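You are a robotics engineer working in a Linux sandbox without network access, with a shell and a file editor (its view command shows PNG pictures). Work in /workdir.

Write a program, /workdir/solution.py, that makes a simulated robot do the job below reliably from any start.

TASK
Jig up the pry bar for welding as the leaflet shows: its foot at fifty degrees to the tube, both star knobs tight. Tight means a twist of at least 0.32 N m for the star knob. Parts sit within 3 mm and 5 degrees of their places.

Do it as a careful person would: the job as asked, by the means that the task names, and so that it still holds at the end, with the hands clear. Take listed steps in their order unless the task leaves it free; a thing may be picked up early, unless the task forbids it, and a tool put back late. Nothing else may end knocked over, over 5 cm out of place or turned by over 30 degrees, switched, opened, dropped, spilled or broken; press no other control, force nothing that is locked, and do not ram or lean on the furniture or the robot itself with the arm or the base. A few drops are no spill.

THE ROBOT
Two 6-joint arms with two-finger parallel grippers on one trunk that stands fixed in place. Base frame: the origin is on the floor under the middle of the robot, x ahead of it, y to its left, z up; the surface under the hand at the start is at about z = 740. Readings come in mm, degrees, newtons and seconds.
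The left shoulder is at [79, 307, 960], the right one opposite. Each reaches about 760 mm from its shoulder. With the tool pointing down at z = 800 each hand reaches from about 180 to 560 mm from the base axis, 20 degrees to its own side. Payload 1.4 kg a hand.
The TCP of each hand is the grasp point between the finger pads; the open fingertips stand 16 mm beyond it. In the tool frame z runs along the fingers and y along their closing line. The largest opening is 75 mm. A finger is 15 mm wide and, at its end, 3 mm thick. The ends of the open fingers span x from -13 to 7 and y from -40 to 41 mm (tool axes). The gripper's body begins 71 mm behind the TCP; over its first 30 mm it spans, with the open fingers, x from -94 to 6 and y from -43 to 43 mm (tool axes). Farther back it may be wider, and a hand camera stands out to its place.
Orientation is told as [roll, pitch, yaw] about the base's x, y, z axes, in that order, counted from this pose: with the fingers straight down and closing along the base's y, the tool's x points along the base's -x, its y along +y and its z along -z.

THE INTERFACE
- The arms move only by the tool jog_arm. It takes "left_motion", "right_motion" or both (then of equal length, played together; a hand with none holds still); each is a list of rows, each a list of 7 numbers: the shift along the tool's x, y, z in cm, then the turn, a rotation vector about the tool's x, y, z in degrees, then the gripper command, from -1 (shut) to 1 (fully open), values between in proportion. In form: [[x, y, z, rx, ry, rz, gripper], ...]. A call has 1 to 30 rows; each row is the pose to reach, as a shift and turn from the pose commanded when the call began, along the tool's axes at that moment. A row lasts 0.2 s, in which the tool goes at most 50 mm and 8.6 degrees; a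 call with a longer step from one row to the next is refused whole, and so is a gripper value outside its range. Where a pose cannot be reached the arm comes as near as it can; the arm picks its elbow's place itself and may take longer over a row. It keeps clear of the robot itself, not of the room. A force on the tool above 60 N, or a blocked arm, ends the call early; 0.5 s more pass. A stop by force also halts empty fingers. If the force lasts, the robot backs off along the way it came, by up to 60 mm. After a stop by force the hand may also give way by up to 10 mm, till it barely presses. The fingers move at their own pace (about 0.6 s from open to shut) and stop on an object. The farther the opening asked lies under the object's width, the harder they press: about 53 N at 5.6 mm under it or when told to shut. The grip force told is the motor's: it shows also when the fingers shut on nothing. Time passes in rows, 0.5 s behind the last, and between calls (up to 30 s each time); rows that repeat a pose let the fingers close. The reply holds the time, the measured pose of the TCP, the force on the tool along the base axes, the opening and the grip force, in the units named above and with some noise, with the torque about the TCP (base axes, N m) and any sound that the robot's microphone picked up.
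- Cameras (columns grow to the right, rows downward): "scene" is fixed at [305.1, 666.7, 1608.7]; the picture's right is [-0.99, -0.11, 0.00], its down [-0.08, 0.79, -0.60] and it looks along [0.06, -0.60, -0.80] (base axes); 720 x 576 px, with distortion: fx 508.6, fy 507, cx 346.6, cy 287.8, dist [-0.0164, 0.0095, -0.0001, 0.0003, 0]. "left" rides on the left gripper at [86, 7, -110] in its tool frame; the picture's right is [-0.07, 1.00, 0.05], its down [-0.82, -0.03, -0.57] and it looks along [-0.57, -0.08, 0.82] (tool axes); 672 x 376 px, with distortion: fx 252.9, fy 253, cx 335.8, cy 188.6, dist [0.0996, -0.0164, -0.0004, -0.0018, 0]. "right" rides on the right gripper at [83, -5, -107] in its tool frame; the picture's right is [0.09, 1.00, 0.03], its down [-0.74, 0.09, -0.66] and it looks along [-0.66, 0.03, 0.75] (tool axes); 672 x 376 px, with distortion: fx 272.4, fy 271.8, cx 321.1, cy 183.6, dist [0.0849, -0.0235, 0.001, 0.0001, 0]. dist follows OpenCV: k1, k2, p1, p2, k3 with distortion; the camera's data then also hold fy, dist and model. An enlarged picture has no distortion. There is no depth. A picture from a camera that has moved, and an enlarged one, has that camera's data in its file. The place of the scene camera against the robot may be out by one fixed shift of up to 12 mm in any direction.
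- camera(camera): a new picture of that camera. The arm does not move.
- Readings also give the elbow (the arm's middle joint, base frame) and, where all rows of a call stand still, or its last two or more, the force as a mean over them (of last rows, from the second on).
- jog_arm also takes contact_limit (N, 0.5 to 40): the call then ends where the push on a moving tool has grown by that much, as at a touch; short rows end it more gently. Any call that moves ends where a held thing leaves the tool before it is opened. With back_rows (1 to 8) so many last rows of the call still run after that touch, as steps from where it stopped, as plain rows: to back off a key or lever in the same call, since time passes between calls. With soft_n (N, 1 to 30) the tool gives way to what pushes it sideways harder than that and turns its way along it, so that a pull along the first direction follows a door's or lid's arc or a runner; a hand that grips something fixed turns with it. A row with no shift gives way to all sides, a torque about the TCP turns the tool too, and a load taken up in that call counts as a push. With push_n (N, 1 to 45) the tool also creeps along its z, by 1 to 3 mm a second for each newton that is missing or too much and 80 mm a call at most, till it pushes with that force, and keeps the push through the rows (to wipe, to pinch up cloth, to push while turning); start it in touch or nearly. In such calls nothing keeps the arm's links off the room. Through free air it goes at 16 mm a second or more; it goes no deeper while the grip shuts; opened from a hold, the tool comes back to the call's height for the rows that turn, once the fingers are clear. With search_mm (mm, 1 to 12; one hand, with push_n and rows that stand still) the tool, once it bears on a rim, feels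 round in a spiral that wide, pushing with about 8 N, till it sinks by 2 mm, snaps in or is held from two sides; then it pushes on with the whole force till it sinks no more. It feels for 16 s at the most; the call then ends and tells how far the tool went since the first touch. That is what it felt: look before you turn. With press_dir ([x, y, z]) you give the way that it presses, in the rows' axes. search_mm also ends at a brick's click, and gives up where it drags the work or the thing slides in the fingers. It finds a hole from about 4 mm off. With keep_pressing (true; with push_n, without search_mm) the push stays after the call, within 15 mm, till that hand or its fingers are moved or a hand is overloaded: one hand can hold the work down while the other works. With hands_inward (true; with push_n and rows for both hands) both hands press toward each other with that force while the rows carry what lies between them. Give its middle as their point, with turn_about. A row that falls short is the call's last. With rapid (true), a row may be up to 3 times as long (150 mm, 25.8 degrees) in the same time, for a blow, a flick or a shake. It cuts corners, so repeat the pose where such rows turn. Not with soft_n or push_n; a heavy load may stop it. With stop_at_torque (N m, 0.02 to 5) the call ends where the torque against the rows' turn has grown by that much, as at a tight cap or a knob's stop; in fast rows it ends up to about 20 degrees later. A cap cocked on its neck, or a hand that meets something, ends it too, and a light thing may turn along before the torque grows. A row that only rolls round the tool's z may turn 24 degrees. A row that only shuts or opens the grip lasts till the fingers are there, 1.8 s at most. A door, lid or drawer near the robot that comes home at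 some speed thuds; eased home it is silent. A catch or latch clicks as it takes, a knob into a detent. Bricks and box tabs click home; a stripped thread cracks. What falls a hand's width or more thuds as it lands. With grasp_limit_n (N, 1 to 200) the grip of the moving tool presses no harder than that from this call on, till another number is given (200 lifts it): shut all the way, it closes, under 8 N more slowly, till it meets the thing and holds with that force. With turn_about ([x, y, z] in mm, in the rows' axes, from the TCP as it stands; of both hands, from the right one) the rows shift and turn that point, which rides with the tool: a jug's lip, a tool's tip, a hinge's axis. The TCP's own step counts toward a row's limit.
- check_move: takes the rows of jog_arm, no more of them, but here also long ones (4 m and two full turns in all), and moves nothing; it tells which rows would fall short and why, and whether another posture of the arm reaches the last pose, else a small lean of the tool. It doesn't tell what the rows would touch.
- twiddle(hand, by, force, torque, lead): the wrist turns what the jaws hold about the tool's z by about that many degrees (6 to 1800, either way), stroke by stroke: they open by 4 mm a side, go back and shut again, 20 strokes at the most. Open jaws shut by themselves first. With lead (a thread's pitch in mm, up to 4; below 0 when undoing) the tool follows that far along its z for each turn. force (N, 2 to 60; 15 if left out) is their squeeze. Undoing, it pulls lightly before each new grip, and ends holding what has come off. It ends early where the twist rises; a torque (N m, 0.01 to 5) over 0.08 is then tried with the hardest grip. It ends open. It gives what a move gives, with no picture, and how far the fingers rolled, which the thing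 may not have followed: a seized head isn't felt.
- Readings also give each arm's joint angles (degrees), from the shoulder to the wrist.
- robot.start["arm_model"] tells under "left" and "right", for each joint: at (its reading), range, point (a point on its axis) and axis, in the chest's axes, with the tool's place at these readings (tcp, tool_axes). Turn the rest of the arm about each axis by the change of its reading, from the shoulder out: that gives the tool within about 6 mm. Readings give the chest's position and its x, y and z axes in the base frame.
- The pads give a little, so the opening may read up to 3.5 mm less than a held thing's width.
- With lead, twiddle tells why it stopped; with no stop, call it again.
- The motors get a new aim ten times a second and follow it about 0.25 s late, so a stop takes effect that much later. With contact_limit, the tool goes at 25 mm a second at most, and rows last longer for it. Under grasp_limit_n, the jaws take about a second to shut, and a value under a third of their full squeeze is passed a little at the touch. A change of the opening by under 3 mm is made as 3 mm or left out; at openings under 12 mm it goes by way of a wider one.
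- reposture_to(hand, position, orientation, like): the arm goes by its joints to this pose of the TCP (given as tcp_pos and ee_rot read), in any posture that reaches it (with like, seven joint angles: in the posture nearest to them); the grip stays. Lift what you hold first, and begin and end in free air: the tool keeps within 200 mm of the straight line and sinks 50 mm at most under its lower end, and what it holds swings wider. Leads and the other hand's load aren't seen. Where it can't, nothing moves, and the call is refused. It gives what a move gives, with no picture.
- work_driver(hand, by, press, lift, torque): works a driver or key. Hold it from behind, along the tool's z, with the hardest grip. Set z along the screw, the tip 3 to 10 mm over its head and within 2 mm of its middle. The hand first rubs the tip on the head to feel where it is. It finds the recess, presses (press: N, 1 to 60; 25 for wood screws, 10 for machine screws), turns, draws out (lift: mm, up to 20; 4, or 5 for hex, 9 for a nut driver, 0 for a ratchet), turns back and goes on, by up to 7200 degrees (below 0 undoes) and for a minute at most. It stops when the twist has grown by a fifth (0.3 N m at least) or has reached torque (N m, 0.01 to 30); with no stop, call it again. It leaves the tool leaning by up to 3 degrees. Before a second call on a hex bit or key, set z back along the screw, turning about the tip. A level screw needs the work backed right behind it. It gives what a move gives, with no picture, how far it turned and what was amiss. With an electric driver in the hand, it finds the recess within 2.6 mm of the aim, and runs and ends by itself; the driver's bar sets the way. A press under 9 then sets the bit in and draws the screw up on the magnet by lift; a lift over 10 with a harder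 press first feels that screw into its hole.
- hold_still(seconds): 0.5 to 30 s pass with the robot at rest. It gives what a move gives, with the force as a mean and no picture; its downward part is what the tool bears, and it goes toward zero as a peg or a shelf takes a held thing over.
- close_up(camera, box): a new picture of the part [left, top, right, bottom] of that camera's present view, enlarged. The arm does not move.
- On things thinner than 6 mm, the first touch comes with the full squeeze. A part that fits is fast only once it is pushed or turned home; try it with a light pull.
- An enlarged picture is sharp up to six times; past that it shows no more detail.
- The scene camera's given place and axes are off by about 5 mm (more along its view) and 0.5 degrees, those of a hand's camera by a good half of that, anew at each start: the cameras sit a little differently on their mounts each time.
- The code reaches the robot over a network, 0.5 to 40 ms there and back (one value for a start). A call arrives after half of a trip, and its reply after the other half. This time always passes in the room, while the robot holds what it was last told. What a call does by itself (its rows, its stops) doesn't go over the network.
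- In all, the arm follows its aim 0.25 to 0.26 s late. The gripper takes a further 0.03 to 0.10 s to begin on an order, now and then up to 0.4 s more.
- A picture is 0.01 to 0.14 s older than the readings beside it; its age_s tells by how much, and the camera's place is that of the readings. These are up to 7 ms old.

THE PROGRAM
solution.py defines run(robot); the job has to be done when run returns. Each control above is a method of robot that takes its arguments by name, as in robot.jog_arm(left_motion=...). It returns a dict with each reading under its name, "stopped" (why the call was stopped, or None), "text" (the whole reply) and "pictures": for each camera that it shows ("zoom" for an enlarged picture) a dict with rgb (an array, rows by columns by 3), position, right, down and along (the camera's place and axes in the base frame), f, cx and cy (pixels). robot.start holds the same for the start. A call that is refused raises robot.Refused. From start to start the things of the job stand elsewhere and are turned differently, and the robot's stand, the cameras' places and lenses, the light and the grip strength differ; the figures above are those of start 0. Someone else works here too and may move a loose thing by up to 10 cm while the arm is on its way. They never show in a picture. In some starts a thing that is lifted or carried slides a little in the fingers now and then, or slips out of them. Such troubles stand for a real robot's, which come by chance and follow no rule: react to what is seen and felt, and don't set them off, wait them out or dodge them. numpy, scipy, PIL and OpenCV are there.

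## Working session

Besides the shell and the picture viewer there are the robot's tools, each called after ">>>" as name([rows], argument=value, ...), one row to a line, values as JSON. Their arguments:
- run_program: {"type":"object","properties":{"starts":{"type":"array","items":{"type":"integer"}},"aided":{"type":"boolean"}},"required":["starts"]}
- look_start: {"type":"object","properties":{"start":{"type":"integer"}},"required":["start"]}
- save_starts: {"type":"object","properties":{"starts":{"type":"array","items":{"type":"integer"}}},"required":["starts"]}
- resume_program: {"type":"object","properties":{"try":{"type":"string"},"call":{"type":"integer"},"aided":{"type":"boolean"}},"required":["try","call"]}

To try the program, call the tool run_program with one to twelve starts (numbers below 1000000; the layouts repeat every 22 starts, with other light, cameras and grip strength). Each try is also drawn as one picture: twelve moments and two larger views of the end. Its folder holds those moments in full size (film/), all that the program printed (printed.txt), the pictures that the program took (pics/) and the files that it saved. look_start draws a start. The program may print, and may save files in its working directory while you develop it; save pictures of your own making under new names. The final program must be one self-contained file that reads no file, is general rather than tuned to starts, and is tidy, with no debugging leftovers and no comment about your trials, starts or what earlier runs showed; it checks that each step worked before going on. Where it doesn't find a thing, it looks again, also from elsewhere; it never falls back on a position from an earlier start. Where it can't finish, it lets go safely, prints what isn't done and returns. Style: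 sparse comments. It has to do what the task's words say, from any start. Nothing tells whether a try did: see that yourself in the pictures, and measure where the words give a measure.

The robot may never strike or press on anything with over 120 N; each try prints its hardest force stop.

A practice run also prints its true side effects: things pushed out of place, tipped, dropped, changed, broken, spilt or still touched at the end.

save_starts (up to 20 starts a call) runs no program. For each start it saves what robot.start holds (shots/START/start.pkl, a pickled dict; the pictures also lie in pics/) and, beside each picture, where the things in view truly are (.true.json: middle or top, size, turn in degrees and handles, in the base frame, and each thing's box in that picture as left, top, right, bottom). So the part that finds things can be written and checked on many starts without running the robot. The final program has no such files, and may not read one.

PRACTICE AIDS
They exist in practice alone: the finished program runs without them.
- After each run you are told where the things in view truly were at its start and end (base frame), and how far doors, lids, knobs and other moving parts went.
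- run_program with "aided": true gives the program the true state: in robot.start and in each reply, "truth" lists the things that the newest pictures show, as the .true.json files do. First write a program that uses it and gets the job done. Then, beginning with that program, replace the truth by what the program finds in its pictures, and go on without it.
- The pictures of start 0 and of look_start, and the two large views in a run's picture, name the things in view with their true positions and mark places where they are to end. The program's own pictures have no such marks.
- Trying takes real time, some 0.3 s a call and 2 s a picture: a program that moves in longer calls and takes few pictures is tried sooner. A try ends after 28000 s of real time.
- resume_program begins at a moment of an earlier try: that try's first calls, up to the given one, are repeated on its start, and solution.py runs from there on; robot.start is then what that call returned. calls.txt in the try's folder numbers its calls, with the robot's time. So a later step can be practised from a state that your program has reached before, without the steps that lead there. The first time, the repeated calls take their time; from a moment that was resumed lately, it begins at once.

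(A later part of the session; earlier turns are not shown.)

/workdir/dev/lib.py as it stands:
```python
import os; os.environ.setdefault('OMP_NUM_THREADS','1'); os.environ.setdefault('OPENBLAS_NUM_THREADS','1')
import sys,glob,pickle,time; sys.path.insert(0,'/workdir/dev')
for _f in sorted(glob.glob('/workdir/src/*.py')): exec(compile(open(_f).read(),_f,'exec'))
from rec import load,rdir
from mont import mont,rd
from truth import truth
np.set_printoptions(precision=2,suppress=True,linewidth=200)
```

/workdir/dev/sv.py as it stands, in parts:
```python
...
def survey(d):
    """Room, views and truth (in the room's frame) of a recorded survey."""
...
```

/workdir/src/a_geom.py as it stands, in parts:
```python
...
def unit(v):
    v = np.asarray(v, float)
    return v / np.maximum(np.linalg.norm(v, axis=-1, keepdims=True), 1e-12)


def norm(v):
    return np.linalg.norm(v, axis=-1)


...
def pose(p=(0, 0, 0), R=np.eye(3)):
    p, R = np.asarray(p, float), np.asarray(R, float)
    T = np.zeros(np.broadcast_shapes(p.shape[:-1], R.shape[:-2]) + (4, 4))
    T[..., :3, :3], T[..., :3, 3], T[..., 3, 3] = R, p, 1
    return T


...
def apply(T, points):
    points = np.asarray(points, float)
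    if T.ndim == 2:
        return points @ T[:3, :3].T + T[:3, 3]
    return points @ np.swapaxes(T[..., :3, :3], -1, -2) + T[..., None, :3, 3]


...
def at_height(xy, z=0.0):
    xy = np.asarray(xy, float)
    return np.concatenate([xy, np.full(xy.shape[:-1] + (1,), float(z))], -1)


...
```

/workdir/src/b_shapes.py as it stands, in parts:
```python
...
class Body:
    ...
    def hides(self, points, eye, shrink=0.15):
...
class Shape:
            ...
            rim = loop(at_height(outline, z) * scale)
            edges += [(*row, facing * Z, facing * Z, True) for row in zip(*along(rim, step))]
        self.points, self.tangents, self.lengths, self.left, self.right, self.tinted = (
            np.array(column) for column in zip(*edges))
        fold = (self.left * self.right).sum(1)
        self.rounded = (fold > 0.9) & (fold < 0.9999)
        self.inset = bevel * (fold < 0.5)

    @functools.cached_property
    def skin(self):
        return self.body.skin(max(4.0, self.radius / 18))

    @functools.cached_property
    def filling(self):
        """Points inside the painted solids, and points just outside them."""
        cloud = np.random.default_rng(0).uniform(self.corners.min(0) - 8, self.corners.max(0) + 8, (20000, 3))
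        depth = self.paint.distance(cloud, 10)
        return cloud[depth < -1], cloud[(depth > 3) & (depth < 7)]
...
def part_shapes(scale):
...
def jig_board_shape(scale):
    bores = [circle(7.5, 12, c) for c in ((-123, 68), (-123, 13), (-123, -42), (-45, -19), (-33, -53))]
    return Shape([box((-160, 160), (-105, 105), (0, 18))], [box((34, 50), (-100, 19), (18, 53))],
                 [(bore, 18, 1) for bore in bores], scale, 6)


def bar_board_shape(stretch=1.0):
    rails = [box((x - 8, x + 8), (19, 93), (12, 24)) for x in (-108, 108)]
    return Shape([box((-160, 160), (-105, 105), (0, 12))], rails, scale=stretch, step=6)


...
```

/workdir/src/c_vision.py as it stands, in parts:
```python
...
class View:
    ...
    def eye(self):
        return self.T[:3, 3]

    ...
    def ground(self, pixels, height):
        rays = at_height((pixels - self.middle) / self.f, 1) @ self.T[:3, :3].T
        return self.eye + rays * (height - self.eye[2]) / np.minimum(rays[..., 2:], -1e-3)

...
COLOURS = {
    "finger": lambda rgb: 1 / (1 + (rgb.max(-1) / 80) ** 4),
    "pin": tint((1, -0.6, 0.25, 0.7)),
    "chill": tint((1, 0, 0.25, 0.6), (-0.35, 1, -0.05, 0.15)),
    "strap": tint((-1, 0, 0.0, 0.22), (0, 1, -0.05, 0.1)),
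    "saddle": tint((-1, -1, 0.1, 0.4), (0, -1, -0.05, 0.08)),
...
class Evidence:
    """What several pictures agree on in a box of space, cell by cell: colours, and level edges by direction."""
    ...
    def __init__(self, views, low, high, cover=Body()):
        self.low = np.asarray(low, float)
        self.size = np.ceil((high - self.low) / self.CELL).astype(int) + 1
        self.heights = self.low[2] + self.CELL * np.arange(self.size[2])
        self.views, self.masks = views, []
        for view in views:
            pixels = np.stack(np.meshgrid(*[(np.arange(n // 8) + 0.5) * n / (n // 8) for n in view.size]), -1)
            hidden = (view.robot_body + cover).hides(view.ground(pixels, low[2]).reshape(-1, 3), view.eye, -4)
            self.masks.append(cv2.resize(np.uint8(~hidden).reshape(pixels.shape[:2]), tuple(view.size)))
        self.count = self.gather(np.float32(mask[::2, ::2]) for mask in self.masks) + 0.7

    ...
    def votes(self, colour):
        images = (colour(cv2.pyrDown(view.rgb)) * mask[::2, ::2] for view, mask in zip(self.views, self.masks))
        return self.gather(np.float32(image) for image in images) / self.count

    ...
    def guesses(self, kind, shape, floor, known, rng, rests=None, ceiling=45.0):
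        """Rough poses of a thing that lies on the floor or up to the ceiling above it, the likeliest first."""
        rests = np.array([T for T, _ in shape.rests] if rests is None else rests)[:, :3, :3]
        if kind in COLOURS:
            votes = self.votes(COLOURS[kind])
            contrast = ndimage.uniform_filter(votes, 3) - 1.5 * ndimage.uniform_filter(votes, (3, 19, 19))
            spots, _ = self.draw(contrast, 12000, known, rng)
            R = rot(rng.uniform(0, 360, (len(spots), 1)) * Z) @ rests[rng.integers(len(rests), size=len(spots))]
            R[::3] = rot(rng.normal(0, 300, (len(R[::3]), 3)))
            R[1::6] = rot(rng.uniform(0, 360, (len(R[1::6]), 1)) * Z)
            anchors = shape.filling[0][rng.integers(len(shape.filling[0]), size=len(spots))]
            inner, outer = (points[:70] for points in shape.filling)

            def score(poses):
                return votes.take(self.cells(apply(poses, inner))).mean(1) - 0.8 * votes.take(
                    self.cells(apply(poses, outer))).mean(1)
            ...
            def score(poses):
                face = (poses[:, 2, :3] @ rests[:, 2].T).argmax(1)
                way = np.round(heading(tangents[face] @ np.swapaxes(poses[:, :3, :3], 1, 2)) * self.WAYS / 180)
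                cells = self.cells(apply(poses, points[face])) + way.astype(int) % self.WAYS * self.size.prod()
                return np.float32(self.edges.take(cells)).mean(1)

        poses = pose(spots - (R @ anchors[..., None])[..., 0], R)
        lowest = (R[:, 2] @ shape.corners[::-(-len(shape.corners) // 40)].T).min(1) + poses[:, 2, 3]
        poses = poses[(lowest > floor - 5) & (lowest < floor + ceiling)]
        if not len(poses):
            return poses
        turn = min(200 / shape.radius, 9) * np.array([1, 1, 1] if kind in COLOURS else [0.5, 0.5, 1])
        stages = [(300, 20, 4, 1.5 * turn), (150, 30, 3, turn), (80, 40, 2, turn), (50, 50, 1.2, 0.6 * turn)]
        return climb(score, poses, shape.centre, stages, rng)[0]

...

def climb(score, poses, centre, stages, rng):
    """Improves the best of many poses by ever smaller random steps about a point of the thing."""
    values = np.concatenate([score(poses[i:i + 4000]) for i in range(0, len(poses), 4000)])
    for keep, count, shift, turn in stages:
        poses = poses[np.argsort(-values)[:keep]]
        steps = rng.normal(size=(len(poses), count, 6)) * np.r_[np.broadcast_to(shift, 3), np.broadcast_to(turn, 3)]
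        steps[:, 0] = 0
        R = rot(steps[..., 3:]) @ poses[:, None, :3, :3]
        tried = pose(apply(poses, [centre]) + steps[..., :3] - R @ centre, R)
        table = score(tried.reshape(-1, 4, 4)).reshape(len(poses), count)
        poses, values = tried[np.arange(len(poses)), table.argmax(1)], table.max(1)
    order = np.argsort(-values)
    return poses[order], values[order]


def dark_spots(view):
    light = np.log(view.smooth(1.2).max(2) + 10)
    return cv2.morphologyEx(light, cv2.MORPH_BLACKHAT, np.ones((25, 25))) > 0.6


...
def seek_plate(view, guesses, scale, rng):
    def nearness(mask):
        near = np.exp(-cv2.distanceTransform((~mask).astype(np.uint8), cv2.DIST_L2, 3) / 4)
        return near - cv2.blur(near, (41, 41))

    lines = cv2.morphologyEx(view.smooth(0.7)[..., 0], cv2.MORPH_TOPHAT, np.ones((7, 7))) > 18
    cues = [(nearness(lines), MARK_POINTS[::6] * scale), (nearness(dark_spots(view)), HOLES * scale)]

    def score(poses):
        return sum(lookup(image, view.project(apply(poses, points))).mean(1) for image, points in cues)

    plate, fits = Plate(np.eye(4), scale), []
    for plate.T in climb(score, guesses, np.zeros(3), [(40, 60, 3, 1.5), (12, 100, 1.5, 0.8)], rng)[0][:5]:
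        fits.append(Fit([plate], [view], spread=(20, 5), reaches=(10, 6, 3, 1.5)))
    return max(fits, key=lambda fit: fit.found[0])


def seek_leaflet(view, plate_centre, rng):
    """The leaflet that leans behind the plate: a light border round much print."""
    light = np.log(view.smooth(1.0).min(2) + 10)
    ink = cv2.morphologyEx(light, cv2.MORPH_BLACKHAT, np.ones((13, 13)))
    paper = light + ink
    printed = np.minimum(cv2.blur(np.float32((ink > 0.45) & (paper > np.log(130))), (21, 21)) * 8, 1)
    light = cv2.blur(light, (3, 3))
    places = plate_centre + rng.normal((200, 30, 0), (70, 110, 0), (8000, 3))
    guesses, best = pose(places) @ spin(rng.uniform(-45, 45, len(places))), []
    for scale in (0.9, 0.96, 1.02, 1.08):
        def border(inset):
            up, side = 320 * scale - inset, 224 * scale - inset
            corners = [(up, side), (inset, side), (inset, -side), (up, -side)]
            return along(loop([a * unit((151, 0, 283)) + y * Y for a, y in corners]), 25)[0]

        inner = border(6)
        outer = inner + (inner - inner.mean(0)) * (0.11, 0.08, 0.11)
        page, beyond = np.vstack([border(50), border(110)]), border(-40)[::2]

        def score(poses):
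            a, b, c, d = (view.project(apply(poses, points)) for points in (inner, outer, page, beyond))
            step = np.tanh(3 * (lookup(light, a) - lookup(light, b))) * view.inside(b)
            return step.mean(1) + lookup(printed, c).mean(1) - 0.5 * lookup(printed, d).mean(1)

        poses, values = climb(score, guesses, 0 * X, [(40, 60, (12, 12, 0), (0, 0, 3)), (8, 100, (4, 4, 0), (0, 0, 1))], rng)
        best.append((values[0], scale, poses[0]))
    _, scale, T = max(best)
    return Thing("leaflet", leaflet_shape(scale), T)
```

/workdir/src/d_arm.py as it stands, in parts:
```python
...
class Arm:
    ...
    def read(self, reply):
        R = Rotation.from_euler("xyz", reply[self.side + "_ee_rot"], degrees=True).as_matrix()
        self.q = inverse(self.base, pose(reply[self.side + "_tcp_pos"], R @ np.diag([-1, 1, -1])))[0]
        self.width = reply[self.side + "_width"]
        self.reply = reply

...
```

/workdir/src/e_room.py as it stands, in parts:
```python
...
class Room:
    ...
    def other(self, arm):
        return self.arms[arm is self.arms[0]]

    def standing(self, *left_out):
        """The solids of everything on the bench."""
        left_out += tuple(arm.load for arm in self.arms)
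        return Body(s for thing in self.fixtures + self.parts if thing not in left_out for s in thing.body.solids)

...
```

>>> run_program(starts=[54,56,57,58,59,60,61,62,64,65,67], aided=true)

```text
start 54: the program ran to its end; ended at 149 s after 95 calls; force stops 0; side effects: none; picture: runs/016_start54/film.png
truly, at the start (base frame, mm): jig plate middle [525.0, 102.0, 788.0], turned -74.0 degrees; stop pin middle [554.0, -112.0, 769.0], turned -104.0 degrees; stop pin middle [469.0, -279.0, 774.0], turned -169.0 degrees; stop pin middle [504.0, -137.0, 769.0], turned -129.0 degrees; tube saddle middle [394.0, -163.0, 767.0], turned 2.0 degrees; clamp strap middle [649.0, -204.0, 783.0], turned -63.0 degrees; tube saddle middle [594.0, -161.0, 772.0], turned 117.0 degrees; clamp strap middle [677.0, -261.0, 783.0], turned -63.0 degrees; copper chill block middle [664.0, -126.0, 766.0], turned -157.0 degrees; angle block middle [443.0, -376.0, 763.0], turned -48.0 degrees; handle tube middle [366.0, 471.0, 781.0], turned 179.0 degrees; steel sleeve middle [417.0, 358.0, 776.0], turned 30.0 degrees; forged bar foot middle [292.0, 310.0, 780.0], turned 79.0 degrees; star knob middle [452.0, 391.0, 769.0], turned -89.0 degrees; star knob middle [523.0, 421.0, 769.0], turned -166.0 degrees; bar parts board middle [406.0, 400.0, 759.0], turned -74.0 degrees
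truly, at the end (base frame, mm): jig plate middle [525.0, 102.0, 788.0], turned -74.0 degrees; stop pin middle [554.0, -112.0, 769.0], turned -104.0 degrees; stop pin middle [469.0, -279.0, 774.0], turned -169.0 degrees; stop pin middle [504.0, -137.0, 769.0], turned -129.0 degrees; tube saddle middle [394.0, -163.0, 767.0], turned 2.0 degrees; clamp strap middle [649.0, -204.0, 783.0], turned -63.0 degrees; tube saddle middle [594.0, -161.0, 772.0], turned 117.0 degrees; clamp strap middle [677.0, -261.0, 783.0], turned -63.0 degrees; copper chill block middle [664.0, -126.0, 766.0], turned -157.0 degrees; angle block middle [443.0, -376.0, 763.0], turned -48.0 degrees; handle tube middle [366.0, 471.0, 781.0], turned 179.0 degrees; steel sleeve middle [417.0, 358.0, 776.0], turned 30.0 degrees; forged bar foot middle [292.0, 310.0, 780.0], turned 79.0 degrees; star knob middle [452.0, 391.0, 769.0], turned -89.0 degrees; star knob middle [523.0, 421.0, 769.0], turned -166.0 degrees; bar parts board middle [406.0, 400.0, 759.0], turned -74.0 degrees

start 56: the program ran to its end; ended at 154 s after 93 calls; force stops 0; side effects: none; picture: runs/016_start56/film.png
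truly, at the start (base frame, mm): jig plate middle [403.0, 225.0, 780.0], turned -89.0 degrees; stop pin middle [286.0, -116.0, 761.0], turned 56.0 degrees; stop pin middle [342.0, -221.0, 761.0], turned 180.0 degrees; stop pin middle [594.0, -162.0, 761.0], turned 97.0 degrees; tube saddle middle [288.0, -236.0, 759.0], turned 179.0 degrees; clamp strap middle [270.0, 537.0, 775.0], turned 97.0 degrees; tube saddle middle [307.0, 477.0, 765.0], turned 5.0 degrees; clamp strap middle [263.0, 600.0, 775.0], turned 97.0 degrees; copper chill block middle [229.0, 468.0, 758.0], turned 140.0 degrees; angle block middle [378.0, 600.0, 764.0], turned 97.0 degrees; handle tube middle [512.0, -114.0, 774.0], turned 94.0 degrees; steel sleeve middle [396.0, -197.0, 768.0], turned 28.0 degrees; forged bar foot middle [394.0, -66.0, 773.0], turned 9.0 degrees; star knob middle [445.0, -199.0, 762.0], turned 76.0 degrees; star knob middle [448.0, -255.0, 762.0], turned 159.0 degrees; bar parts board middle [460.0, -134.0, 752.0], turned -173.0 degrees
truly, at the end (base frame, mm): jig plate middle [403.0, 225.0, 780.0], turned -89.0 degrees; stop pin middle [286.0, -116.0, 761.0], turned 56.0 degrees; stop pin middle [342.0, -221.0, 761.0], turned 180.0 degrees; stop pin middle [594.0, -162.0, 761.0], turned 97.0 degrees; tube saddle middle [288.0, -236.0, 759.0], turned 179.0 degrees; clamp strap middle [270.0, 537.0, 775.0], turned 97.0 degrees; tube saddle middle [307.0, 477.0, 765.0], turned 5.0 degrees; clamp strap middle [263.0, 600.0, 775.0], turned 97.0 degrees; copper chill block middle [229.0, 468.0, 758.0], turned 140.0 degrees; angle block middle [378.0, 600.0, 764.0], turned 97.0 degrees; handle tube middle [512.0, -114.0, 774.0], turned 94.0 degrees; steel sleeve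 middle [396.0, -197.0, 768.0], turned 28.0 degrees; forged bar foot middle [394.0, -66.0, 773.0], turned 9.0 degrees; star knob middle [445.0, -199.0, 762.0], turned 76.0 degrees; star knob middle [448.0, -255.0, 762.0], turned 159.0 degrees

start 57: the program ran to its end; ended at 161 s after 96 calls; force stops 0; side effects: none; picture: runs/016_start57/film.png
truly, at the start (base frame, mm): jig plate middle [497.0, 126.0, 783.0], turned -77.0 degrees; stop pin middle [414.0, -140.0, 769.0], turned -176.0 degrees; stop pin middle [701.0, -190.0, 764.0], turned 168.0 degrees; stop pin middle [550.0, -87.0, 752.0], turned 171.0 degrees; tube saddle middle [491.0, -146.0, 767.0], turned 176.0 degrees; clamp strap middle [605.0, -212.0, 778.0], turned -91.0 degrees; tube saddle middle [577.0, -149.0, 767.0], turned 89.0 degrees; clamp strap middle [665.0, -321.0, 753.0], turned 13.0 degrees; copper chill block middle [654.0, -150.0, 761.0], turned 73.0 degrees; angle block middle [491.0, -258.0, 766.0], turned -91.0 degrees; handle tube middle [431.0, 498.0, 772.0], turned 31.0 degrees; steel sleeve middle [482.0, 391.0, 771.0], turned 43.0 degrees; forged bar foot middle [329.0, 373.0, 776.0], turned 179.0 degrees; star knob middle [464.0, 456.0, 765.0], turned 102.0 degrees; star knob middle [541.0, 446.0, 765.0], turned 73.0 degrees; bar parts board middle [421.0, 457.0, 755.0], turned -83.0 degrees
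truly, at the end (base frame, mm): jig plate middle [497.0, 126.0, 783.0], turned -77.0 degrees; stop pin middle [414.0, -140.0, 769.0], turned -176.0 degrees; stop pin middle [701.0, -190.0, 764.0], turned 168.0 degrees; stop pin middle [550.0, -87.0, 752.0], turned 171.0 degrees; tube saddle middle [491.0, -146.0, 767.0], turned 176.0 degrees; clamp strap middle [605.0, -212.0, 778.0], turned -91.0 degrees; tube saddle middle [577.0, -149.0, 767.0], turned 89.0 degrees; clamp strap middle [665.0, -321.0, 753.0], turned 13.0 degrees; copper chill block middle [654.0, -150.0, 761.0], turned 73.0 degrees; angle block middle [491.0, -258.0, 766.0], turned -91.0 degrees; handle tube middle [431.0, 498.0, 772.0], turned 31.0 degrees; steel sleeve middle [482.0, 391.0, 771.0], turned 43.0 degrees; forged bar foot middle [329.0, 373.0, 776.0], turned 179.0 degrees; star knob middle [464.0, 456.0, 765.0], turned 102.0 degrees; star knob middle [541.0, 446.0, 765.0], turned 73.0 degrees; blanket middle [561.0, 740.0, 764.0], its own corners [[481.0, 720.0, 746.0], [595.0, 680.0, 743.0], [665.0, 668.0, 743.0], [595.0, 838.0, 743.0]], 18% lying open

start 58: the program ran to its end; ended at 148 s after 93 calls; force stops 0; side effects: none; picture: runs/016_start58/film.png
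truly, at the start (base frame, mm): jig plate middle [515.0, 20.0, 773.0], turned -103.0 degrees; stop pin middle [608.0, -401.0, 742.0], turned -103.0 degrees; stop pin middle [497.0, -197.0, 742.0], turned 168.0 degrees; stop pin middle [320.0, -415.0, 754.0], turned 98.0 degrees; tube saddle middle [448.0, -469.0, 746.0], turned -78.0 degrees; clamp strap middle [498.0, -339.0, 768.0], turned -103.0 degrees; tube saddle middle [484.0, -272.0, 757.0], turned 77.0 degrees; clamp strap middle [484.0, -399.0, 768.0], turned -103.0 degrees; copper chill block middle [558.0, -289.0, 751.0], turned -147.0 degrees; angle block middle [378.0, -362.0, 756.0], turned -103.0 degrees; handle tube middle [593.0, 406.0, 767.0], turned -168.0 degrees; steel sleeve middle [591.0, 348.0, 761.0], turned -128.0 degrees; forged bar foot middle [498.0, 328.0, 766.0], turned 169.0 degrees; star knob middle [652.0, 312.0, 755.0], turned 109.0 degrees; star knob middle [711.0, 252.0, 755.0], turned 61.0 degrees; jig parts board middle [428.0, -323.0, 758.0], turned -103.0 degrees
truly, at the end (base frame, mm): jig plate middle [515.0, 20.0, 773.0], turned -103.0 degrees; stop pin middle [608.0, -401.0, 742.0], turned -103.0 degrees; stop pin middle [497.0, -197.0, 742.0], turned 168.0 degrees; stop pin middle [320.0, -415.0, 754.0], turned 98.0 degrees; tube saddle middle [448.0, -469.0, 746.0], turned -78.0 degrees; clamp strap middle [498.0, -339.0, 768.0], turned -103.0 degrees; tube saddle middle [484.0, -272.0, 757.0], turned 77.0 degrees; clamp strap middle [484.0, -399.0, 768.0], turned -103.0 degrees; copper chill block middle [558.0, -289.0, 751.0], turned -147.0 degrees; angle block middle [378.0, -362.0, 756.0], turned -103.0 degrees; handle tube middle [593.0, 406.0, 767.0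], turned -168.0 degrees; steel sleeve middle [591.0, 348.0, 761.0], turned -128.0 degrees; forged bar foot middle [498.0, 328.0, 766.0], turned 169.0 degrees; star knob middle [652.0, 312.0, 755.0], turned 109.0 degrees; star knob middle [711.0, 252.0, 755.0], turned 61.0 degrees; jig parts board middle [428.0, -323.0, 758.0], turned -103.0 degrees

start 59: the program ran to its end; ended at 145 s after 93 calls; force stops 0; side effects: none; picture: runs/016_start59/film.png
truly, at the start (base frame, mm): jig plate middle [532.0, 15.0, 777.0], turned 80.0 degrees; stop pin middle [291.0, -196.0, 775.0], turned 47.0 degrees; stop pin middle [270.0, -332.0, 775.0], turned 38.0 degrees; stop pin middle [332.0, -156.0, 757.0], turned -180.0 degrees; tube saddle middle [605.0, -436.0, 755.0], turned -124.0 degrees; clamp strap middle [507.0, -317.0, 772.0], turned -100.0 degrees; tube saddle middle [488.0, -246.0, 761.0], turned 80.0 degrees; clamp strap middle [496.0, -383.0, 772.0], turned -100.0 degrees; copper chill block middle [570.0, -260.0, 754.0], turned -141.0 degrees; angle block middle [379.0, -349.0, 759.0], turned -100.0 degrees; handle tube middle [554.0, 430.0, 766.0], turned 18.0 degrees; steel sleeve middle [555.0, 328.0, 762.0], turned -37.0 degrees; forged bar foot middle [445.0, 323.0, 768.0], turned 162.0 degrees; star knob middle [603.0, 322.0, 756.0], turned -42.0 degrees; star knob middle [648.0, 367.0, 756.0], turned 133.0 degrees; jig parts board middle [431.0, -304.0, 761.0], turned -100.0 degrees
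truly, at the end (base frame, mm): jig plate middle [532.0, 15.0, 777.0], turned 80.0 degrees; stop pin middle [291.0, -196.0, 775.0], turned 47.0 degrees; stop pin middle [270.0, -332.0, 775.0], turned 38.0 degrees; stop pin middle [332.0, -156.0, 757.0], turned -180.0 degrees; tube saddle middle [605.0, -436.0, 755.0], turned -124.0 degrees; clamp strap middle [507.0, -317.0, 772.0], turned -100.0 degrees; tube saddle middle [488.0, -246.0, 761.0], turned 80.0 degrees; clamp strap middle [496.0, -383.0, 772.0], turned -100.0 degrees; copper chill block middle [570.0, -260.0, 754.0], turned -141.0 degrees; angle block middle [379.0, -349.0, 759.0], turned -100.0 degrees; handle tube middle [554.0, 430.0, 766.0], turned 18.0 degrees; steel sleeve middle [555.0, 328.0, 762.0], turned -37.0 degrees; forged bar foot middle [445.0, 323.0, 768.0], turned 162.0 degrees; star knob middle [603.0, 322.0, 756.0], turned -42.0 degrees; star knob middle [648.0, 367.0, 756.0], turned 133.0 degrees; jig parts board middle [431.0, -304.0, 761.0], turned -100.0 degrees

start 60: the program ran to its end; ended at 150 s after 92 calls; force stops 0; side effects: none; picture: runs/016_start60/film.png
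truly, at the start (base frame, mm): jig plate middle [535.0, 84.0, 782.0], turned -103.0 degrees; stop pin middle [289.0, -321.0, 762.0], turned 178.0 degrees; stop pin middle [352.0, -125.0, 762.0], turned -11.0 degrees; stop pin middle [301.0, -254.0, 762.0], turned -162.0 degrees; tube saddle middle [316.0, -179.0, 760.0], turned -163.0 degrees; clamp strap middle [472.0, -193.0, 777.0], turned -13.0 degrees; tube saddle middle [402.0, -208.0, 766.0], turned 167.0 degrees; clamp strap middle [535.0, -208.0, 777.0], turned -13.0 degrees; copper chill block middle [420.0, -130.0, 759.0], turned 49.0 degrees; angle block middle [496.0, -319.0, 765.0], turned -13.0 degrees; handle tube middle [611.0, 494.0, 775.0], turned 160.0 degrees; steel sleeve middle [654.0, 434.0, 769.0], turned 18.0 degrees; forged bar foot middle [483.0, 399.0, 774.0], turned 60.0 degrees; star knob middle [613.0, 375.0, 763.0], turned -137.0 degrees; star knob middle [686.0, 344.0, 763.0], turned 7.0 degrees; jig parts board middle [455.0, -267.0, 766.0], turned -13.0 degrees
truly, at the end (base frame, mm): jig plate middle [535.0, 84.0, 782.0], turned -103.0 degrees; stop pin middle [289.0, -321.0, 762.0], turned 178.0 degrees; stop pin middle [352.0, -125.0, 762.0], turned -11.0 degrees; stop pin middle [301.0, -254.0, 762.0], turned -162.0 degrees; tube saddle middle [316.0, -179.0, 760.0], turned -163.0 degrees; clamp strap middle [472.0, -193.0, 777.0], turned -13.0 degrees; tube saddle middle [402.0, -208.0, 766.0], turned 167.0 degrees; clamp strap middle [535.0, -208.0, 777.0], turned -13.0 degrees; copper chill block middle [420.0, -130.0, 759.0], turned 49.0 degrees; angle block middle [496.0, -319.0, 765.0], turned -13.0 degrees; handle tube middle [611.0, 494.0, 775.0], turned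 160.0 degrees; steel sleeve middle [654.0, 434.0, 769.0], turned 18.0 degrees; forged bar foot middle [483.0, 399.0, 774.0], turned 60.0 degrees; star knob middle [613.0, 375.0, 763.0], turned -137.0 degrees; star knob middle [686.0, 344.0, 763.0], turned 7.0 degrees; jig parts board middle [455.0, -267.0, 766.0], turned -13.0 degrees

start 61: the program ran to its end; ended at 167 s after 94 calls; force stops 0; side effects: none; picture: runs/016_start61/film.png
truly, at the start (base frame, mm): jig plate middle [458.0, 80.0, 788.0], turned -85.0 degrees; stop pin middle [348.0, -185.0, 770.0], turned 171.0 degrees; stop pin middle [676.0, -238.0, 770.0], turned -61.0 degrees; stop pin middle [371.0, -341.0, 770.0], turned 97.0 degrees; tube saddle middle [461.0, -130.0, 762.0], turned -75.0 degrees; clamp strap middle [587.0, -251.0, 783.0], turned -79.0 degrees; tube saddle middle [548.0, -197.0, 773.0], turned 101.0 degrees; clamp strap middle [648.0, -300.0, 763.0], turned -93.0 degrees; copper chill block middle [621.0, -184.0, 767.0], turned 87.0 degrees; angle block middle [489.0, -318.0, 772.0], turned -79.0 degrees; handle tube middle [360.0, 467.0, 783.0], turned -176.0 degrees; steel sleeve middle [376.0, 363.0, 777.0], turned 109.0 degrees; forged bar foot middle [319.0, 363.0, 782.0], turned 141.0 degrees; star knob middle [428.0, 350.0, 771.0], turned 6.0 degrees; star knob middle [510.0, 392.0, 771.0], turned 167.0 degrees; bar parts board middle [380.0, 401.0, 761.0], turned -82.0 degrees
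truly, at the end (base frame, mm): jig plate middle [458.0, 80.0, 788.0], turned -85.0 degrees; stop pin middle [348.0, -185.0, 770.0], turned 171.0 degrees; stop pin middle [676.0, -238.0, 770.0], turned -61.0 degrees; stop pin middle [371.0, -341.0, 770.0], turned 97.0 degrees; tube saddle middle [461.0, -130.0, 762.0], turned -75.0 degrees; clamp strap middle [587.0, -251.0, 783.0], turned -79.0 degrees; tube saddle middle [548.0, -197.0, 773.0], turned 101.0 degrees; clamp strap middle [648.0, -300.0, 763.0], turned -93.0 degrees; copper chill block middle [621.0, -184.0, 767.0], turned 87.0 degrees; angle block middle [489.0, -318.0, 772.0], turned -79.0 degrees; handle tube middle [360.0, 467.0, 783.0], turned -176.0 degrees; steel sleeve middle [376.0, 363.0, 777.0], turned 109.0 degrees; forged bar foot middle [319.0, 363.0, 782.0], turned 141.0 degrees; star knob middle [428.0, 350.0, 771.0], turned 6.0 degrees; star knob middle [510.0, 392.0, 771.0], turned 167.0 degrees

start 62: the program ran to its end; ended at 159 s after 97 calls; force stops 0; side effects: none; picture: runs/016_start62/film.png
truly, at the start (base frame, mm): jig plate middle [528.0, 25.0, 788.0], turned -121.0 degrees; stop pin middle [286.0, -157.0, 773.0], turned -10.0 degrees; stop pin middle [193.0, -380.0, 755.0], turned -14.0 degrees; stop pin middle [262.0, -175.0, 773.0], turned 167.0 degrees; tube saddle middle [350.0, -194.0, 772.0], turned -116.0 degrees; clamp strap middle [433.0, -305.0, 783.0], turned -123.0 degrees; tube saddle middle [432.0, -235.0, 772.0], turned -116.0 degrees; clamp strap middle [401.0, -370.0, 783.0], turned -115.0 degrees; copper chill block middle [507.0, -271.0, 765.0], turned -118.0 degrees; angle block middle [299.0, -304.0, 770.0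], turned -115.0 degrees; handle tube middle [724.0, 375.0, 779.0], turned 171.0 degrees; steel sleeve middle [675.0, 258.0, 774.0], turned -171.0 degrees; forged bar foot middle [537.0, 306.0, 779.0], turned 63.0 degrees; star knob middle [708.0, 314.0, 767.0], turned -4.0 degrees; star knob middle [801.0, 253.0, 767.0], turned -131.0 degrees; jig parts board middle [362.0, -274.0, 772.0], turned -116.0 degrees
truly, at the end (base frame, mm): jig plate middle [528.0, 25.0, 788.0], turned -121.0 degrees; stop pin middle [286.0, -157.0, 773.0], turned -10.0 degrees; stop pin middle [193.0, -380.0, 755.0], turned -14.0 degrees; stop pin middle [262.0, -175.0, 773.0], turned 167.0 degrees; tube saddle middle [350.0, -194.0, 772.0], turned -116.0 degrees; clamp strap middle [433.0, -305.0, 783.0], turned -123.0 degrees; tube saddle middle [432.0, -235.0, 772.0], turned -116.0 degrees; clamp strap middle [401.0, -370.0, 783.0], turned -115.0 degrees; copper chill block middle [507.0, -271.0, 765.0], turned -118.0 degrees; angle block middle [299.0, -304.0, 770.0], turned -115.0 degrees; handle tube middle [724.0, 375.0, 779.0], turned 171.0 degrees; steel sleeve middle [675.0, 258.0, 774.0], turned -171.0 degrees; forged bar foot middle [537.0, 306.0, 779.0], turned 63.0 degrees; star knob middle [708.0, 314.0, 767.0], turned -4.0 degrees; star knob middle [801.0, 253.0, 767.0], turned -131.0 degrees; jig parts board middle [362.0, -274.0, 772.0], turned -116.0 degrees

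start 64: the program ran to its end; ended at 164 s after 92 calls; force stops 0; side effects: none; picture: runs/016_start64/film.png
truly, at the start (base frame, mm): jig plate middle [519.0, 258.0, 775.0], turned 180.0 degrees; stop pin middle [413.0, -87.0, 761.0], turned 141.0 degrees; stop pin middle [405.0, -8.0, 756.0], turned 175.0 degrees; stop pin middle [386.0, -161.0, 756.0], turned 82.0 degrees; tube saddle middle [486.0, -58.0, 760.0], turned -151.0 degrees; clamp strap middle [650.0, -45.0, 758.0], turned -92.0 degrees; tube saddle middle [567.0, -20.0, 760.0], turned 115.0 degrees; clamp strap middle [649.0, -124.0, 770.0], turned -65.0 degrees; copper chill block middle [639.0, 14.0, 753.0], turned 72.0 degrees; angle block middle [538.0, -161.0, 759.0], turned -65.0 degrees; handle tube middle [502.0, 600.0, 768.0], turned 4.0 degrees; steel sleeve middle [520.0, 542.0, 763.0], turned 6.0 degrees; forged bar foot middle [455.0, 447.0, 768.0], turned 16.0 degrees; star knob middle [585.0, 484.0, 756.0], turned -49.0 degrees; star knob middle [635.0, 545.0, 756.0], turned 176.0 degrees; bar parts board middle [515.0, 557.0, 746.0], turned -87.0 degrees
truly, at the end (base frame, mm): jig plate middle [519.0, 258.0, 775.0], turned 180.0 degrees; stop pin middle [413.0, -87.0, 761.0], turned 141.0 degrees; stop pin middle [405.0, -8.0, 756.0], turned 175.0 degrees; stop pin middle [386.0, -161.0, 756.0], turned 82.0 degrees; tube saddle middle [486.0, -58.0, 760.0], turned -151.0 degrees; clamp strap middle [650.0, -45.0, 758.0], turned -92.0 degrees; tube saddle middle [567.0, -20.0, 760.0], turned 115.0 degrees; clamp strap middle [649.0, -124.0, 770.0], turned -65.0 degrees; copper chill block middle [639.0, 14.0, 753.0], turned 72.0 degrees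; angle block middle [538.0, -161.0, 759.0], turned -65.0 degrees; handle tube middle [502.0, 600.0, 768.0], turned 4.0 degrees; steel sleeve middle [520.0, 542.0, 763.0], turned 6.0 degrees; forged bar foot middle [455.0, 447.0, 768.0], turned 16.0 degrees; star knob middle [585.0, 484.0, 756.0], turned -49.0 degrees; star knob middle [635.0, 545.0, 756.0], turned 176.0 degrees; bar parts board middle [515.0, 557.0, 746.0], turned -87.0 degrees

start 65: the program ran to its end; ended at 154 s after 93 calls; force stops 0; side effects: none; picture: runs/016_start65/film.png
truly, at the start (base frame, mm): jig plate middle [393.0, 225.0, 773.0], turned -82.0 degrees; stop pin middle [466.0, 18.0, 742.0], turned 7.0 degrees; stop pin middle [281.0, -177.0, 754.0], turned 151.0 degrees; stop pin middle [403.0, -4.0, 754.0], turned 11.0 degrees; tube saddle middle [405.0, -57.0, 758.0], turned 102.0 degrees; clamp strap middle [531.0, -94.0, 768.0], turned -78.0 degrees; tube saddle middle [490.0, -39.0, 758.0], turned 102.0 degrees; clamp strap middle [556.0, -185.0, 747.0], turned -34.0 degrees; copper chill block middle [565.0, -23.0, 752.0], turned 58.0 degrees; angle block middle [431.0, -166.0, 757.0], turned -78.0 degrees; handle tube middle [357.0, 638.0, 766.0], turned -1.0 degrees; steel sleeve middle [312.0, 557.0, 761.0], turned -147.0 degrees; forged bar foot middle [240.0, 506.0, 766.0], turned 155.0 degrees; star knob middle [398.0, 510.0, 755.0], turned -126.0 degrees; star knob middle [441.0, 579.0, 755.0], turned -86.0 degrees; bar parts board middle [357.0, 582.0, 745.0], turned -91.0 degrees
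truly, at the end (base frame, mm): jig plate middle [393.0, 225.0, 773.0], turned -82.0 degrees; stop pin middle [466.0, 18.0, 742.0], turned 7.0 degrees; stop pin middle [281.0, -177.0, 754.0], turned 151.0 degrees; stop pin middle [403.0, -4.0, 754.0], turned 11.0 degrees; tube saddle middle [405.0, -57.0, 758.0], turned 102.0 degrees; clamp strap middle [531.0, -94.0, 768.0], turned -78.0 degrees; tube saddle middle [490.0, -39.0, 758.0], turned 102.0 degrees; clamp strap middle [556.0, -185.0, 747.0], turned -34.0 degrees; copper chill block middle [565.0, -23.0, 752.0], turned 58.0 degrees; angle block middle [431.0, -166.0, 757.0], turned -78.0 degrees; handle tube middle [357.0, 638.0, 766.0], turned -1.0 degrees; steel sleeve middle [312.0, 557.0, 761.0], turned -147.0 degrees; forged bar foot middle [240.0, 506.0, 766.0], turned 155.0 degrees; star knob middle [398.0, 510.0, 755.0], turned -126.0 degrees; star knob middle [441.0, 579.0, 755.0], turned -86.0 degrees; bar parts board middle [357.0, 582.0, 745.0], turned -91.0 degrees

start 67: the program ran to its end; ended at 167 s after 95 calls; force stops 0; side effects: none; picture: runs/016_start67/film.png
truly, at the start (base frame, mm): jig plate middle [433.0, 182.0, 788.0], turned -79.0 degrees; stop pin middle [404.0, -94.0, 774.0], turned 9.0 degrees; stop pin middle [341.0, -161.0, 769.0], turned -157.0 degrees; stop pin middle [368.0, -276.0, 769.0], turned 72.0 degrees; tube saddle middle [341.0, -73.0, 767.0], turned -80.0 degrees; clamp strap middle [611.0, -135.0, 783.0], turned -82.0 degrees; tube saddle middle [572.0, -76.0, 772.0], turned 98.0 degrees; clamp strap middle [671.0, -186.0, 769.0], turned -116.0 degrees; copper chill block middle [651.0, -65.0, 766.0], turned 139.0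 degrees; angle block middle [502.0, -202.0, 771.0], turned -82.0 degrees; handle tube middle [354.0, 560.0, 781.0], turned -169.0 degrees; steel sleeve middle [363.0, 480.0, 776.0], turned -118.0 degrees; forged bar foot middle [211.0, 334.0, 752.0], turned -77.0 degrees; star knob middle [412.0, 443.0, 769.0], turned 125.0 degrees; star knob middle [495.0, 507.0, 769.0], turned -21.0 degrees; bar parts board middle [372.0, 497.0, 759.0], turned -71.0 degrees
truly, at the end (base frame, mm): jig plate middle [433.0, 182.0, 788.0], turned -79.0 degrees; stop pin middle [404.0, -94.0, 774.0], turned 9.0 degrees; stop pin middle [341.0, -161.0, 769.0], turned -157.0 degrees; stop pin middle [368.0, -276.0, 769.0], turned 72.0 degrees; tube saddle middle [341.0, -73.0, 767.0], turned -80.0 degrees; clamp strap middle [611.0, -135.0, 783.0], turned -82.0 degrees; tube saddle middle [572.0, -76.0, 772.0], turned 98.0 degrees; clamp strap middle [671.0, -186.0, 769.0], turned -116.0 degrees; copper chill block middle [651.0, -65.0, 766.0], turned 139.0 degrees; angle block middle [502.0, -202.0, 771.0], turned -82.0 degrees; handle tube middle [354.0, 560.0, 781.0], turned -169.0 degrees; steel sleeve middle [363.0, 480.0, 776.0], turned -118.0 degrees; forged bar foot middle [211.0, 334.0, 752.0], turned -77.0 degrees; star knob middle [412.0, 443.0, 769.0], turned 125.0 degrees; star knob middle [495.0, 507.0, 769.0], turned -21.0 degrees
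```

```bash
cd /workdir && python3 - <<'E'
s=open('src/b_shapes.py').read()
s=s.replace('''    @functools.cached_property
    def rests(self):''','''    def signature(self, poses):
        """Numbers, in mm, that are alike for poses in which the thing looks alike."""
        mean = np.average(self.points, 0, self.lengths)
        spread = np.cov(self.points.T, aweights=self.lengths)
        skew = ((self.points - mean) * (norm(self.points - mean) ** 2 * self.lengths)[:, None]).sum(0)
        skew *= 10 / max(norm(skew), 50 * self.lengths.sum())
        R = poses[:, :3, :3]
        axes = (R @ spread @ np.swapaxes(R, 1, 2)).reshape(-1, 9) / np.sqrt(spread.trace())
        return np.c_[apply(poses, [self.centre])[:, 0], R @ skew, 1.5 * axes]

    @functools.cached_property
    def rests(self):''')
open('src/b_shapes.py','w').write(s)
s=open('src/c_vision.py').read()
a=s.index('def climb'); b=s.index('def dark_spots')
s=s[:a]+'''def distinct(signatures, count, apart):
    """The first few rows that differ from each other."""
    left, chosen = np.arange(len(signatures)), []
    while len(left) and len(chosen) < count:
        chosen.append(left[0])
        left = left[norm(signatures[left] - signatures[left[0]]) > apart]
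    return chosen


def climb(score, poses, stages, rng, shape=None):
    """Improves the best of many poses by ever smaller random steps; with a shape, keeps them varied."""
    values = np.concatenate([score(poses[i:i + 4000]) for i in range(0, len(poses), 4000)])
    centre = shape.centre if shape else np.zeros(3)
    for keep, count, shift, turn in stages:
        poses = poses[np.argsort(-values)[:8 * keep]]
        poses = poses[distinct(shape.signature(poses), keep, 6 + shape.radius / 12)] if shape else poses[:keep]
        steps = rng.normal(size=(len(poses), count, 6)) * np.r_[np.broadcast_to(shift, 3), np.broadcast_to(turn, 3)]
        steps[:, 0] = 0
        R = rot(steps[..., 3:]) @ poses[:, None, :3, :3]
        tried = pose(apply(poses, [centre]) + steps[..., :3] - R @ centre, R)
        table = score(tried.reshape(-1, 4, 4)).reshape(len(poses), count)
        poses, values = tried[np.arange(len(poses)), table.argmax(1)], table.max(1)
    order = np.argsort(-values)
    return poses[order], values[order]


'''+s[b:]
s=s.replace("climb(score, guesses, np.zeros(3), [","climb(score, guesses, [").replace("climb(score, guesses, 0 * X, [","climb(score, guesses, [")
s=s.replace('''(80, 40, 2, turn), (50, 50, 1.2, 0.6 * turn)]
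        return climb(score, poses, shape.centre, stages, rng)[0]''','''(80, 40, 2, turn), (40, 50, 1.2, 0.6 * turn),
                  (24, 1, 0, 0)]
        return climb(score, poses, stages, rng, shape)[0]''')
s=s.replace("votes = self.votes(COLOURS[kind])","votes = self.votes(COLOURS[kind]) ** 2")
s=s.replace('''            hidden = (view.robot_body + cover).hides(view.ground(pixels, low[2]).reshape(-1, 3), view.eye, -4)
''','''            spots = view.ground(pixels, low[2]).reshape(-1, 3)
            hidden = (view.robot_body + cover).hides(spots, view.eye, -4) | (unit(view.eye - spots)[:, 2] < 0.45)
''')
open('src/c_vision.py','w').write(s)
E
cd dev && cat > cache.py <<'E'
from sv import *
DS=sorted(os.path.dirname(p) for p in glob.glob('/workdir/runs/01[56]*/survey.pkl'))
def tc(S): return (S.corners.min(0)+S.corners.max(0))/2
def pmap(f,xs):
    import multiprocessing as mp
    with mp.Pool(2) as p: return p.map(f,xs,1)
E
cat > t1.py <<'E'
from cache import *
cv2.setNumThreads(1)
def go(d):
    R,V,T=survey(d); t0=time.time(); sh=part_shapes(R.plate.scale); sh['jig parts board']=jig_board_shape(R.plate.scale); sh['bar parts board']=bar_board_shape(1.0)
    V=[v for v in V if v.tag in('scene','full')]; t1=time.time()
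    E=Evidence(V,at_height(AREA[0],R.bench-4),at_height(AREA[1],R.bench+72),R.leaflet.body); E.edges; t2=time.time(); out=[]
    for k,S in sh.items():
        G=E.guesses(k,S,R.bench,R.standing(),R.rng,*(([np.eye(4)],5) if 'board' in k else ())); c=apply(G,[tc(S)])[:,0]
        o=[]
        for t in T:
            if t['kind']==k:
                e=norm(c-t['c']); j=np.flatnonzero(e<(20 if 'board' in k else 9)); o.append('%d:%.0f'%(j[0],e[j[0]]) if len(j) else 'X')
        out.append(k[:3]+' '+','.join(o))
    return ' '.join((d[-2:],'%.1f %.1f'%(t2-t1,time.time()-t2),' | '.join(out)))
print('\n'.join(pmap(go,DS)))
E
python3 t1.py
```

```text
44 1.7 4.9 pin 4:5,0:3,X | chi 5:4 | sad 0:3,11:4 | blo 0:7 | tub 4:8 | sle 17:5 | foo X | str 0:3,1:3 | kno 0:8,18:5 | jig 0:3 | bar 0:7
46 1.7 4.8 pin 4:7,9:2,1:3 | chi 13:9 | sad 0:7,1:5 | blo 6:7 | tub 1:4 | sle 11:4 | foo X | str 0:5,12:6 | kno 13:3,1:4 | jig 0:5 | bar 14:7
47 1.6 4.8 pin 6:4,1:5,0:3 | chi 0:1 | sad 0:2,1:4 | blo 16:3 | tub 2:5 | sle 7:3 | foo 3:4 | str 0:6,2:7 | kno 7:8,0:4 | jig 0:3 | bar X
48 1.7 4.7 pin 0:8,X,13:9 | chi X | sad 5:5,0:8 | blo X | tub 10:7 | sle 8:4 | foo X | str 2:5,0:8 | kno 9:3,15:9 | jig 0:4 | bar 1:15
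49 1.7 4.7 pin 0:2,6:1,14:1 | chi X | sad 1:3,0:4 | blo X | tub 0:2 | sle X | foo X | str 2:2,1:3 | kno X,2:9 | jig 0:4 | bar 5:11
50 1.5 4.7 pin X,17:3,0:3 | chi 1:2 | sad 1:1,0:6 | blo X | tub X | sle 9:4 | foo 0:9 | str 1:4,2:8 | kno 2:6,0:7 | jig 0:19 | bar 0:7
51 1.6 4.8 pin 12:5,1:4,3:3 | chi X | sad 6:6,0:8 | blo 6:5 | tub X | sle X | foo X | str 0:5,1:4 | kno 11:7,2:6 | jig 0:3 | bar 13:12
52 1.5 4.6 pin 11:3,23:3,0:6 | chi 1:2 | sad 1:3,0:4 | blo 8:7 | tub 1:4 | sle 1:5 | foo X | str 0:1,1:3 | kno X,0:5 | jig 0:4 | bar 7:14
53 1.8 4.9 pin X,6:3,0:4 | chi 0:8 | sad 2:1,0:5 | blo X | tub 19:3 | sle 2:2 | foo X | str 7:8,4:4 | kno 4:2,1:1 | jig 11:2 | bar X
55 2.0 4.8 pin 9:4,1:2,3:4 | chi 0:8 | sad 0:3,10:4 | blo 1:3 | tub X | sle 0:2 | foo 1:4 | str 1:5,0:2 | kno 19:8,5:3 | jig X | bar X
54 1.6 4.9 pin 0:5,16:2,4:4 | chi 0:4 | sad 7:8,0:7 | blo 4:9 | tub 0:4 | sle 3:5 | foo X | str 2:9,0:4 | kno 0:1,5:4 | jig 0:4 | bar X
56 1.7 4.8 pin 0:3,2:4,3:3 | chi 0:1 | sad 0:2,X | blo 22:2 | tub X | sle X | foo X | str 0:3,4:5 | kno 1:1,7:1 | jig 0:4 | bar X
57 1.7 5.0 pin X,X,2:6 | chi X | sad 4:6,3:9 | blo 17:5 | tub 1:8 | sle X | foo 15:1 | str 7:8,0:2 | kno X,X | jig 0:1 | bar 15:7
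58 1.6 4.8 pin 2:4,1:8,8:5 | chi 6:8 | sad 0:6,4:4 | blo 0:7 | tub 0:3 | sle 9:4 | foo 3:2 | str 4:6,0:8 | kno 10:9,0:7 | jig 0:5 | bar 0:6
59 1.6 4.7 pin 4:7,0:7,X | chi X | sad 1:9,14:3 | blo X | tub 2:4 | sle 18:4 | foo X | str 3:4,1:5 | kno X,2:8 | jig 1:4 | bar 1:15
60 1.6 4.7 pin 1:4,7:2,2:3 | chi 0:8 | sad 0:2,7:7 | blo 20:7 | tub 12:4 | sle 9:4 | foo X | str 4:3,6:9 | kno X,20:9 | jig 0:4 | bar X
61 1.7 5.0 pin 7:2,14:3,0:3 | chi X | sad 2:9,0:6 | blo X | tub 2:6 | sle X | foo 9:9 | str 0:3,X | kno X,0:5 | jig 0:3 | bar 1:14
62 1.6 4.7 pin 2:3,14:8,0:6 | chi 2:7 | sad 1:4,0:5 | blo X | tub 1:6 | sle 2:3 | foo X | str 4:4,1:9 | kno 4:9,X | jig 0:2 | bar 0:6
64 1.5 4.8 pin X,22:3,0:5 | chi 0:4 | sad 1:8,0:4 | blo X | tub 0:6 | sle 1:5 | foo 0:6 | str X,0:3 | kno 8:5,1:5 | jig 0:3 | bar 4:18
65 1.5 4.8 pin 5:5,17:3,0:2 | chi 2:6 | sad 3:6,4:4 | blo X | tub 0:5 | sle 6:4 | foo X | str 16:1,0:3 | kno 1:4,3:8 | jig 0:4 | bar 1:6
67 1.6 5.0 pin X,X,0:6 | chi X | sad 0:2,9:3 | blo 9:8 | tub 2:5 | sle 2:3 | foo 0:6 | str 0:7,X | kno X,11:7 | jig 0:5 | bar 1:11
```

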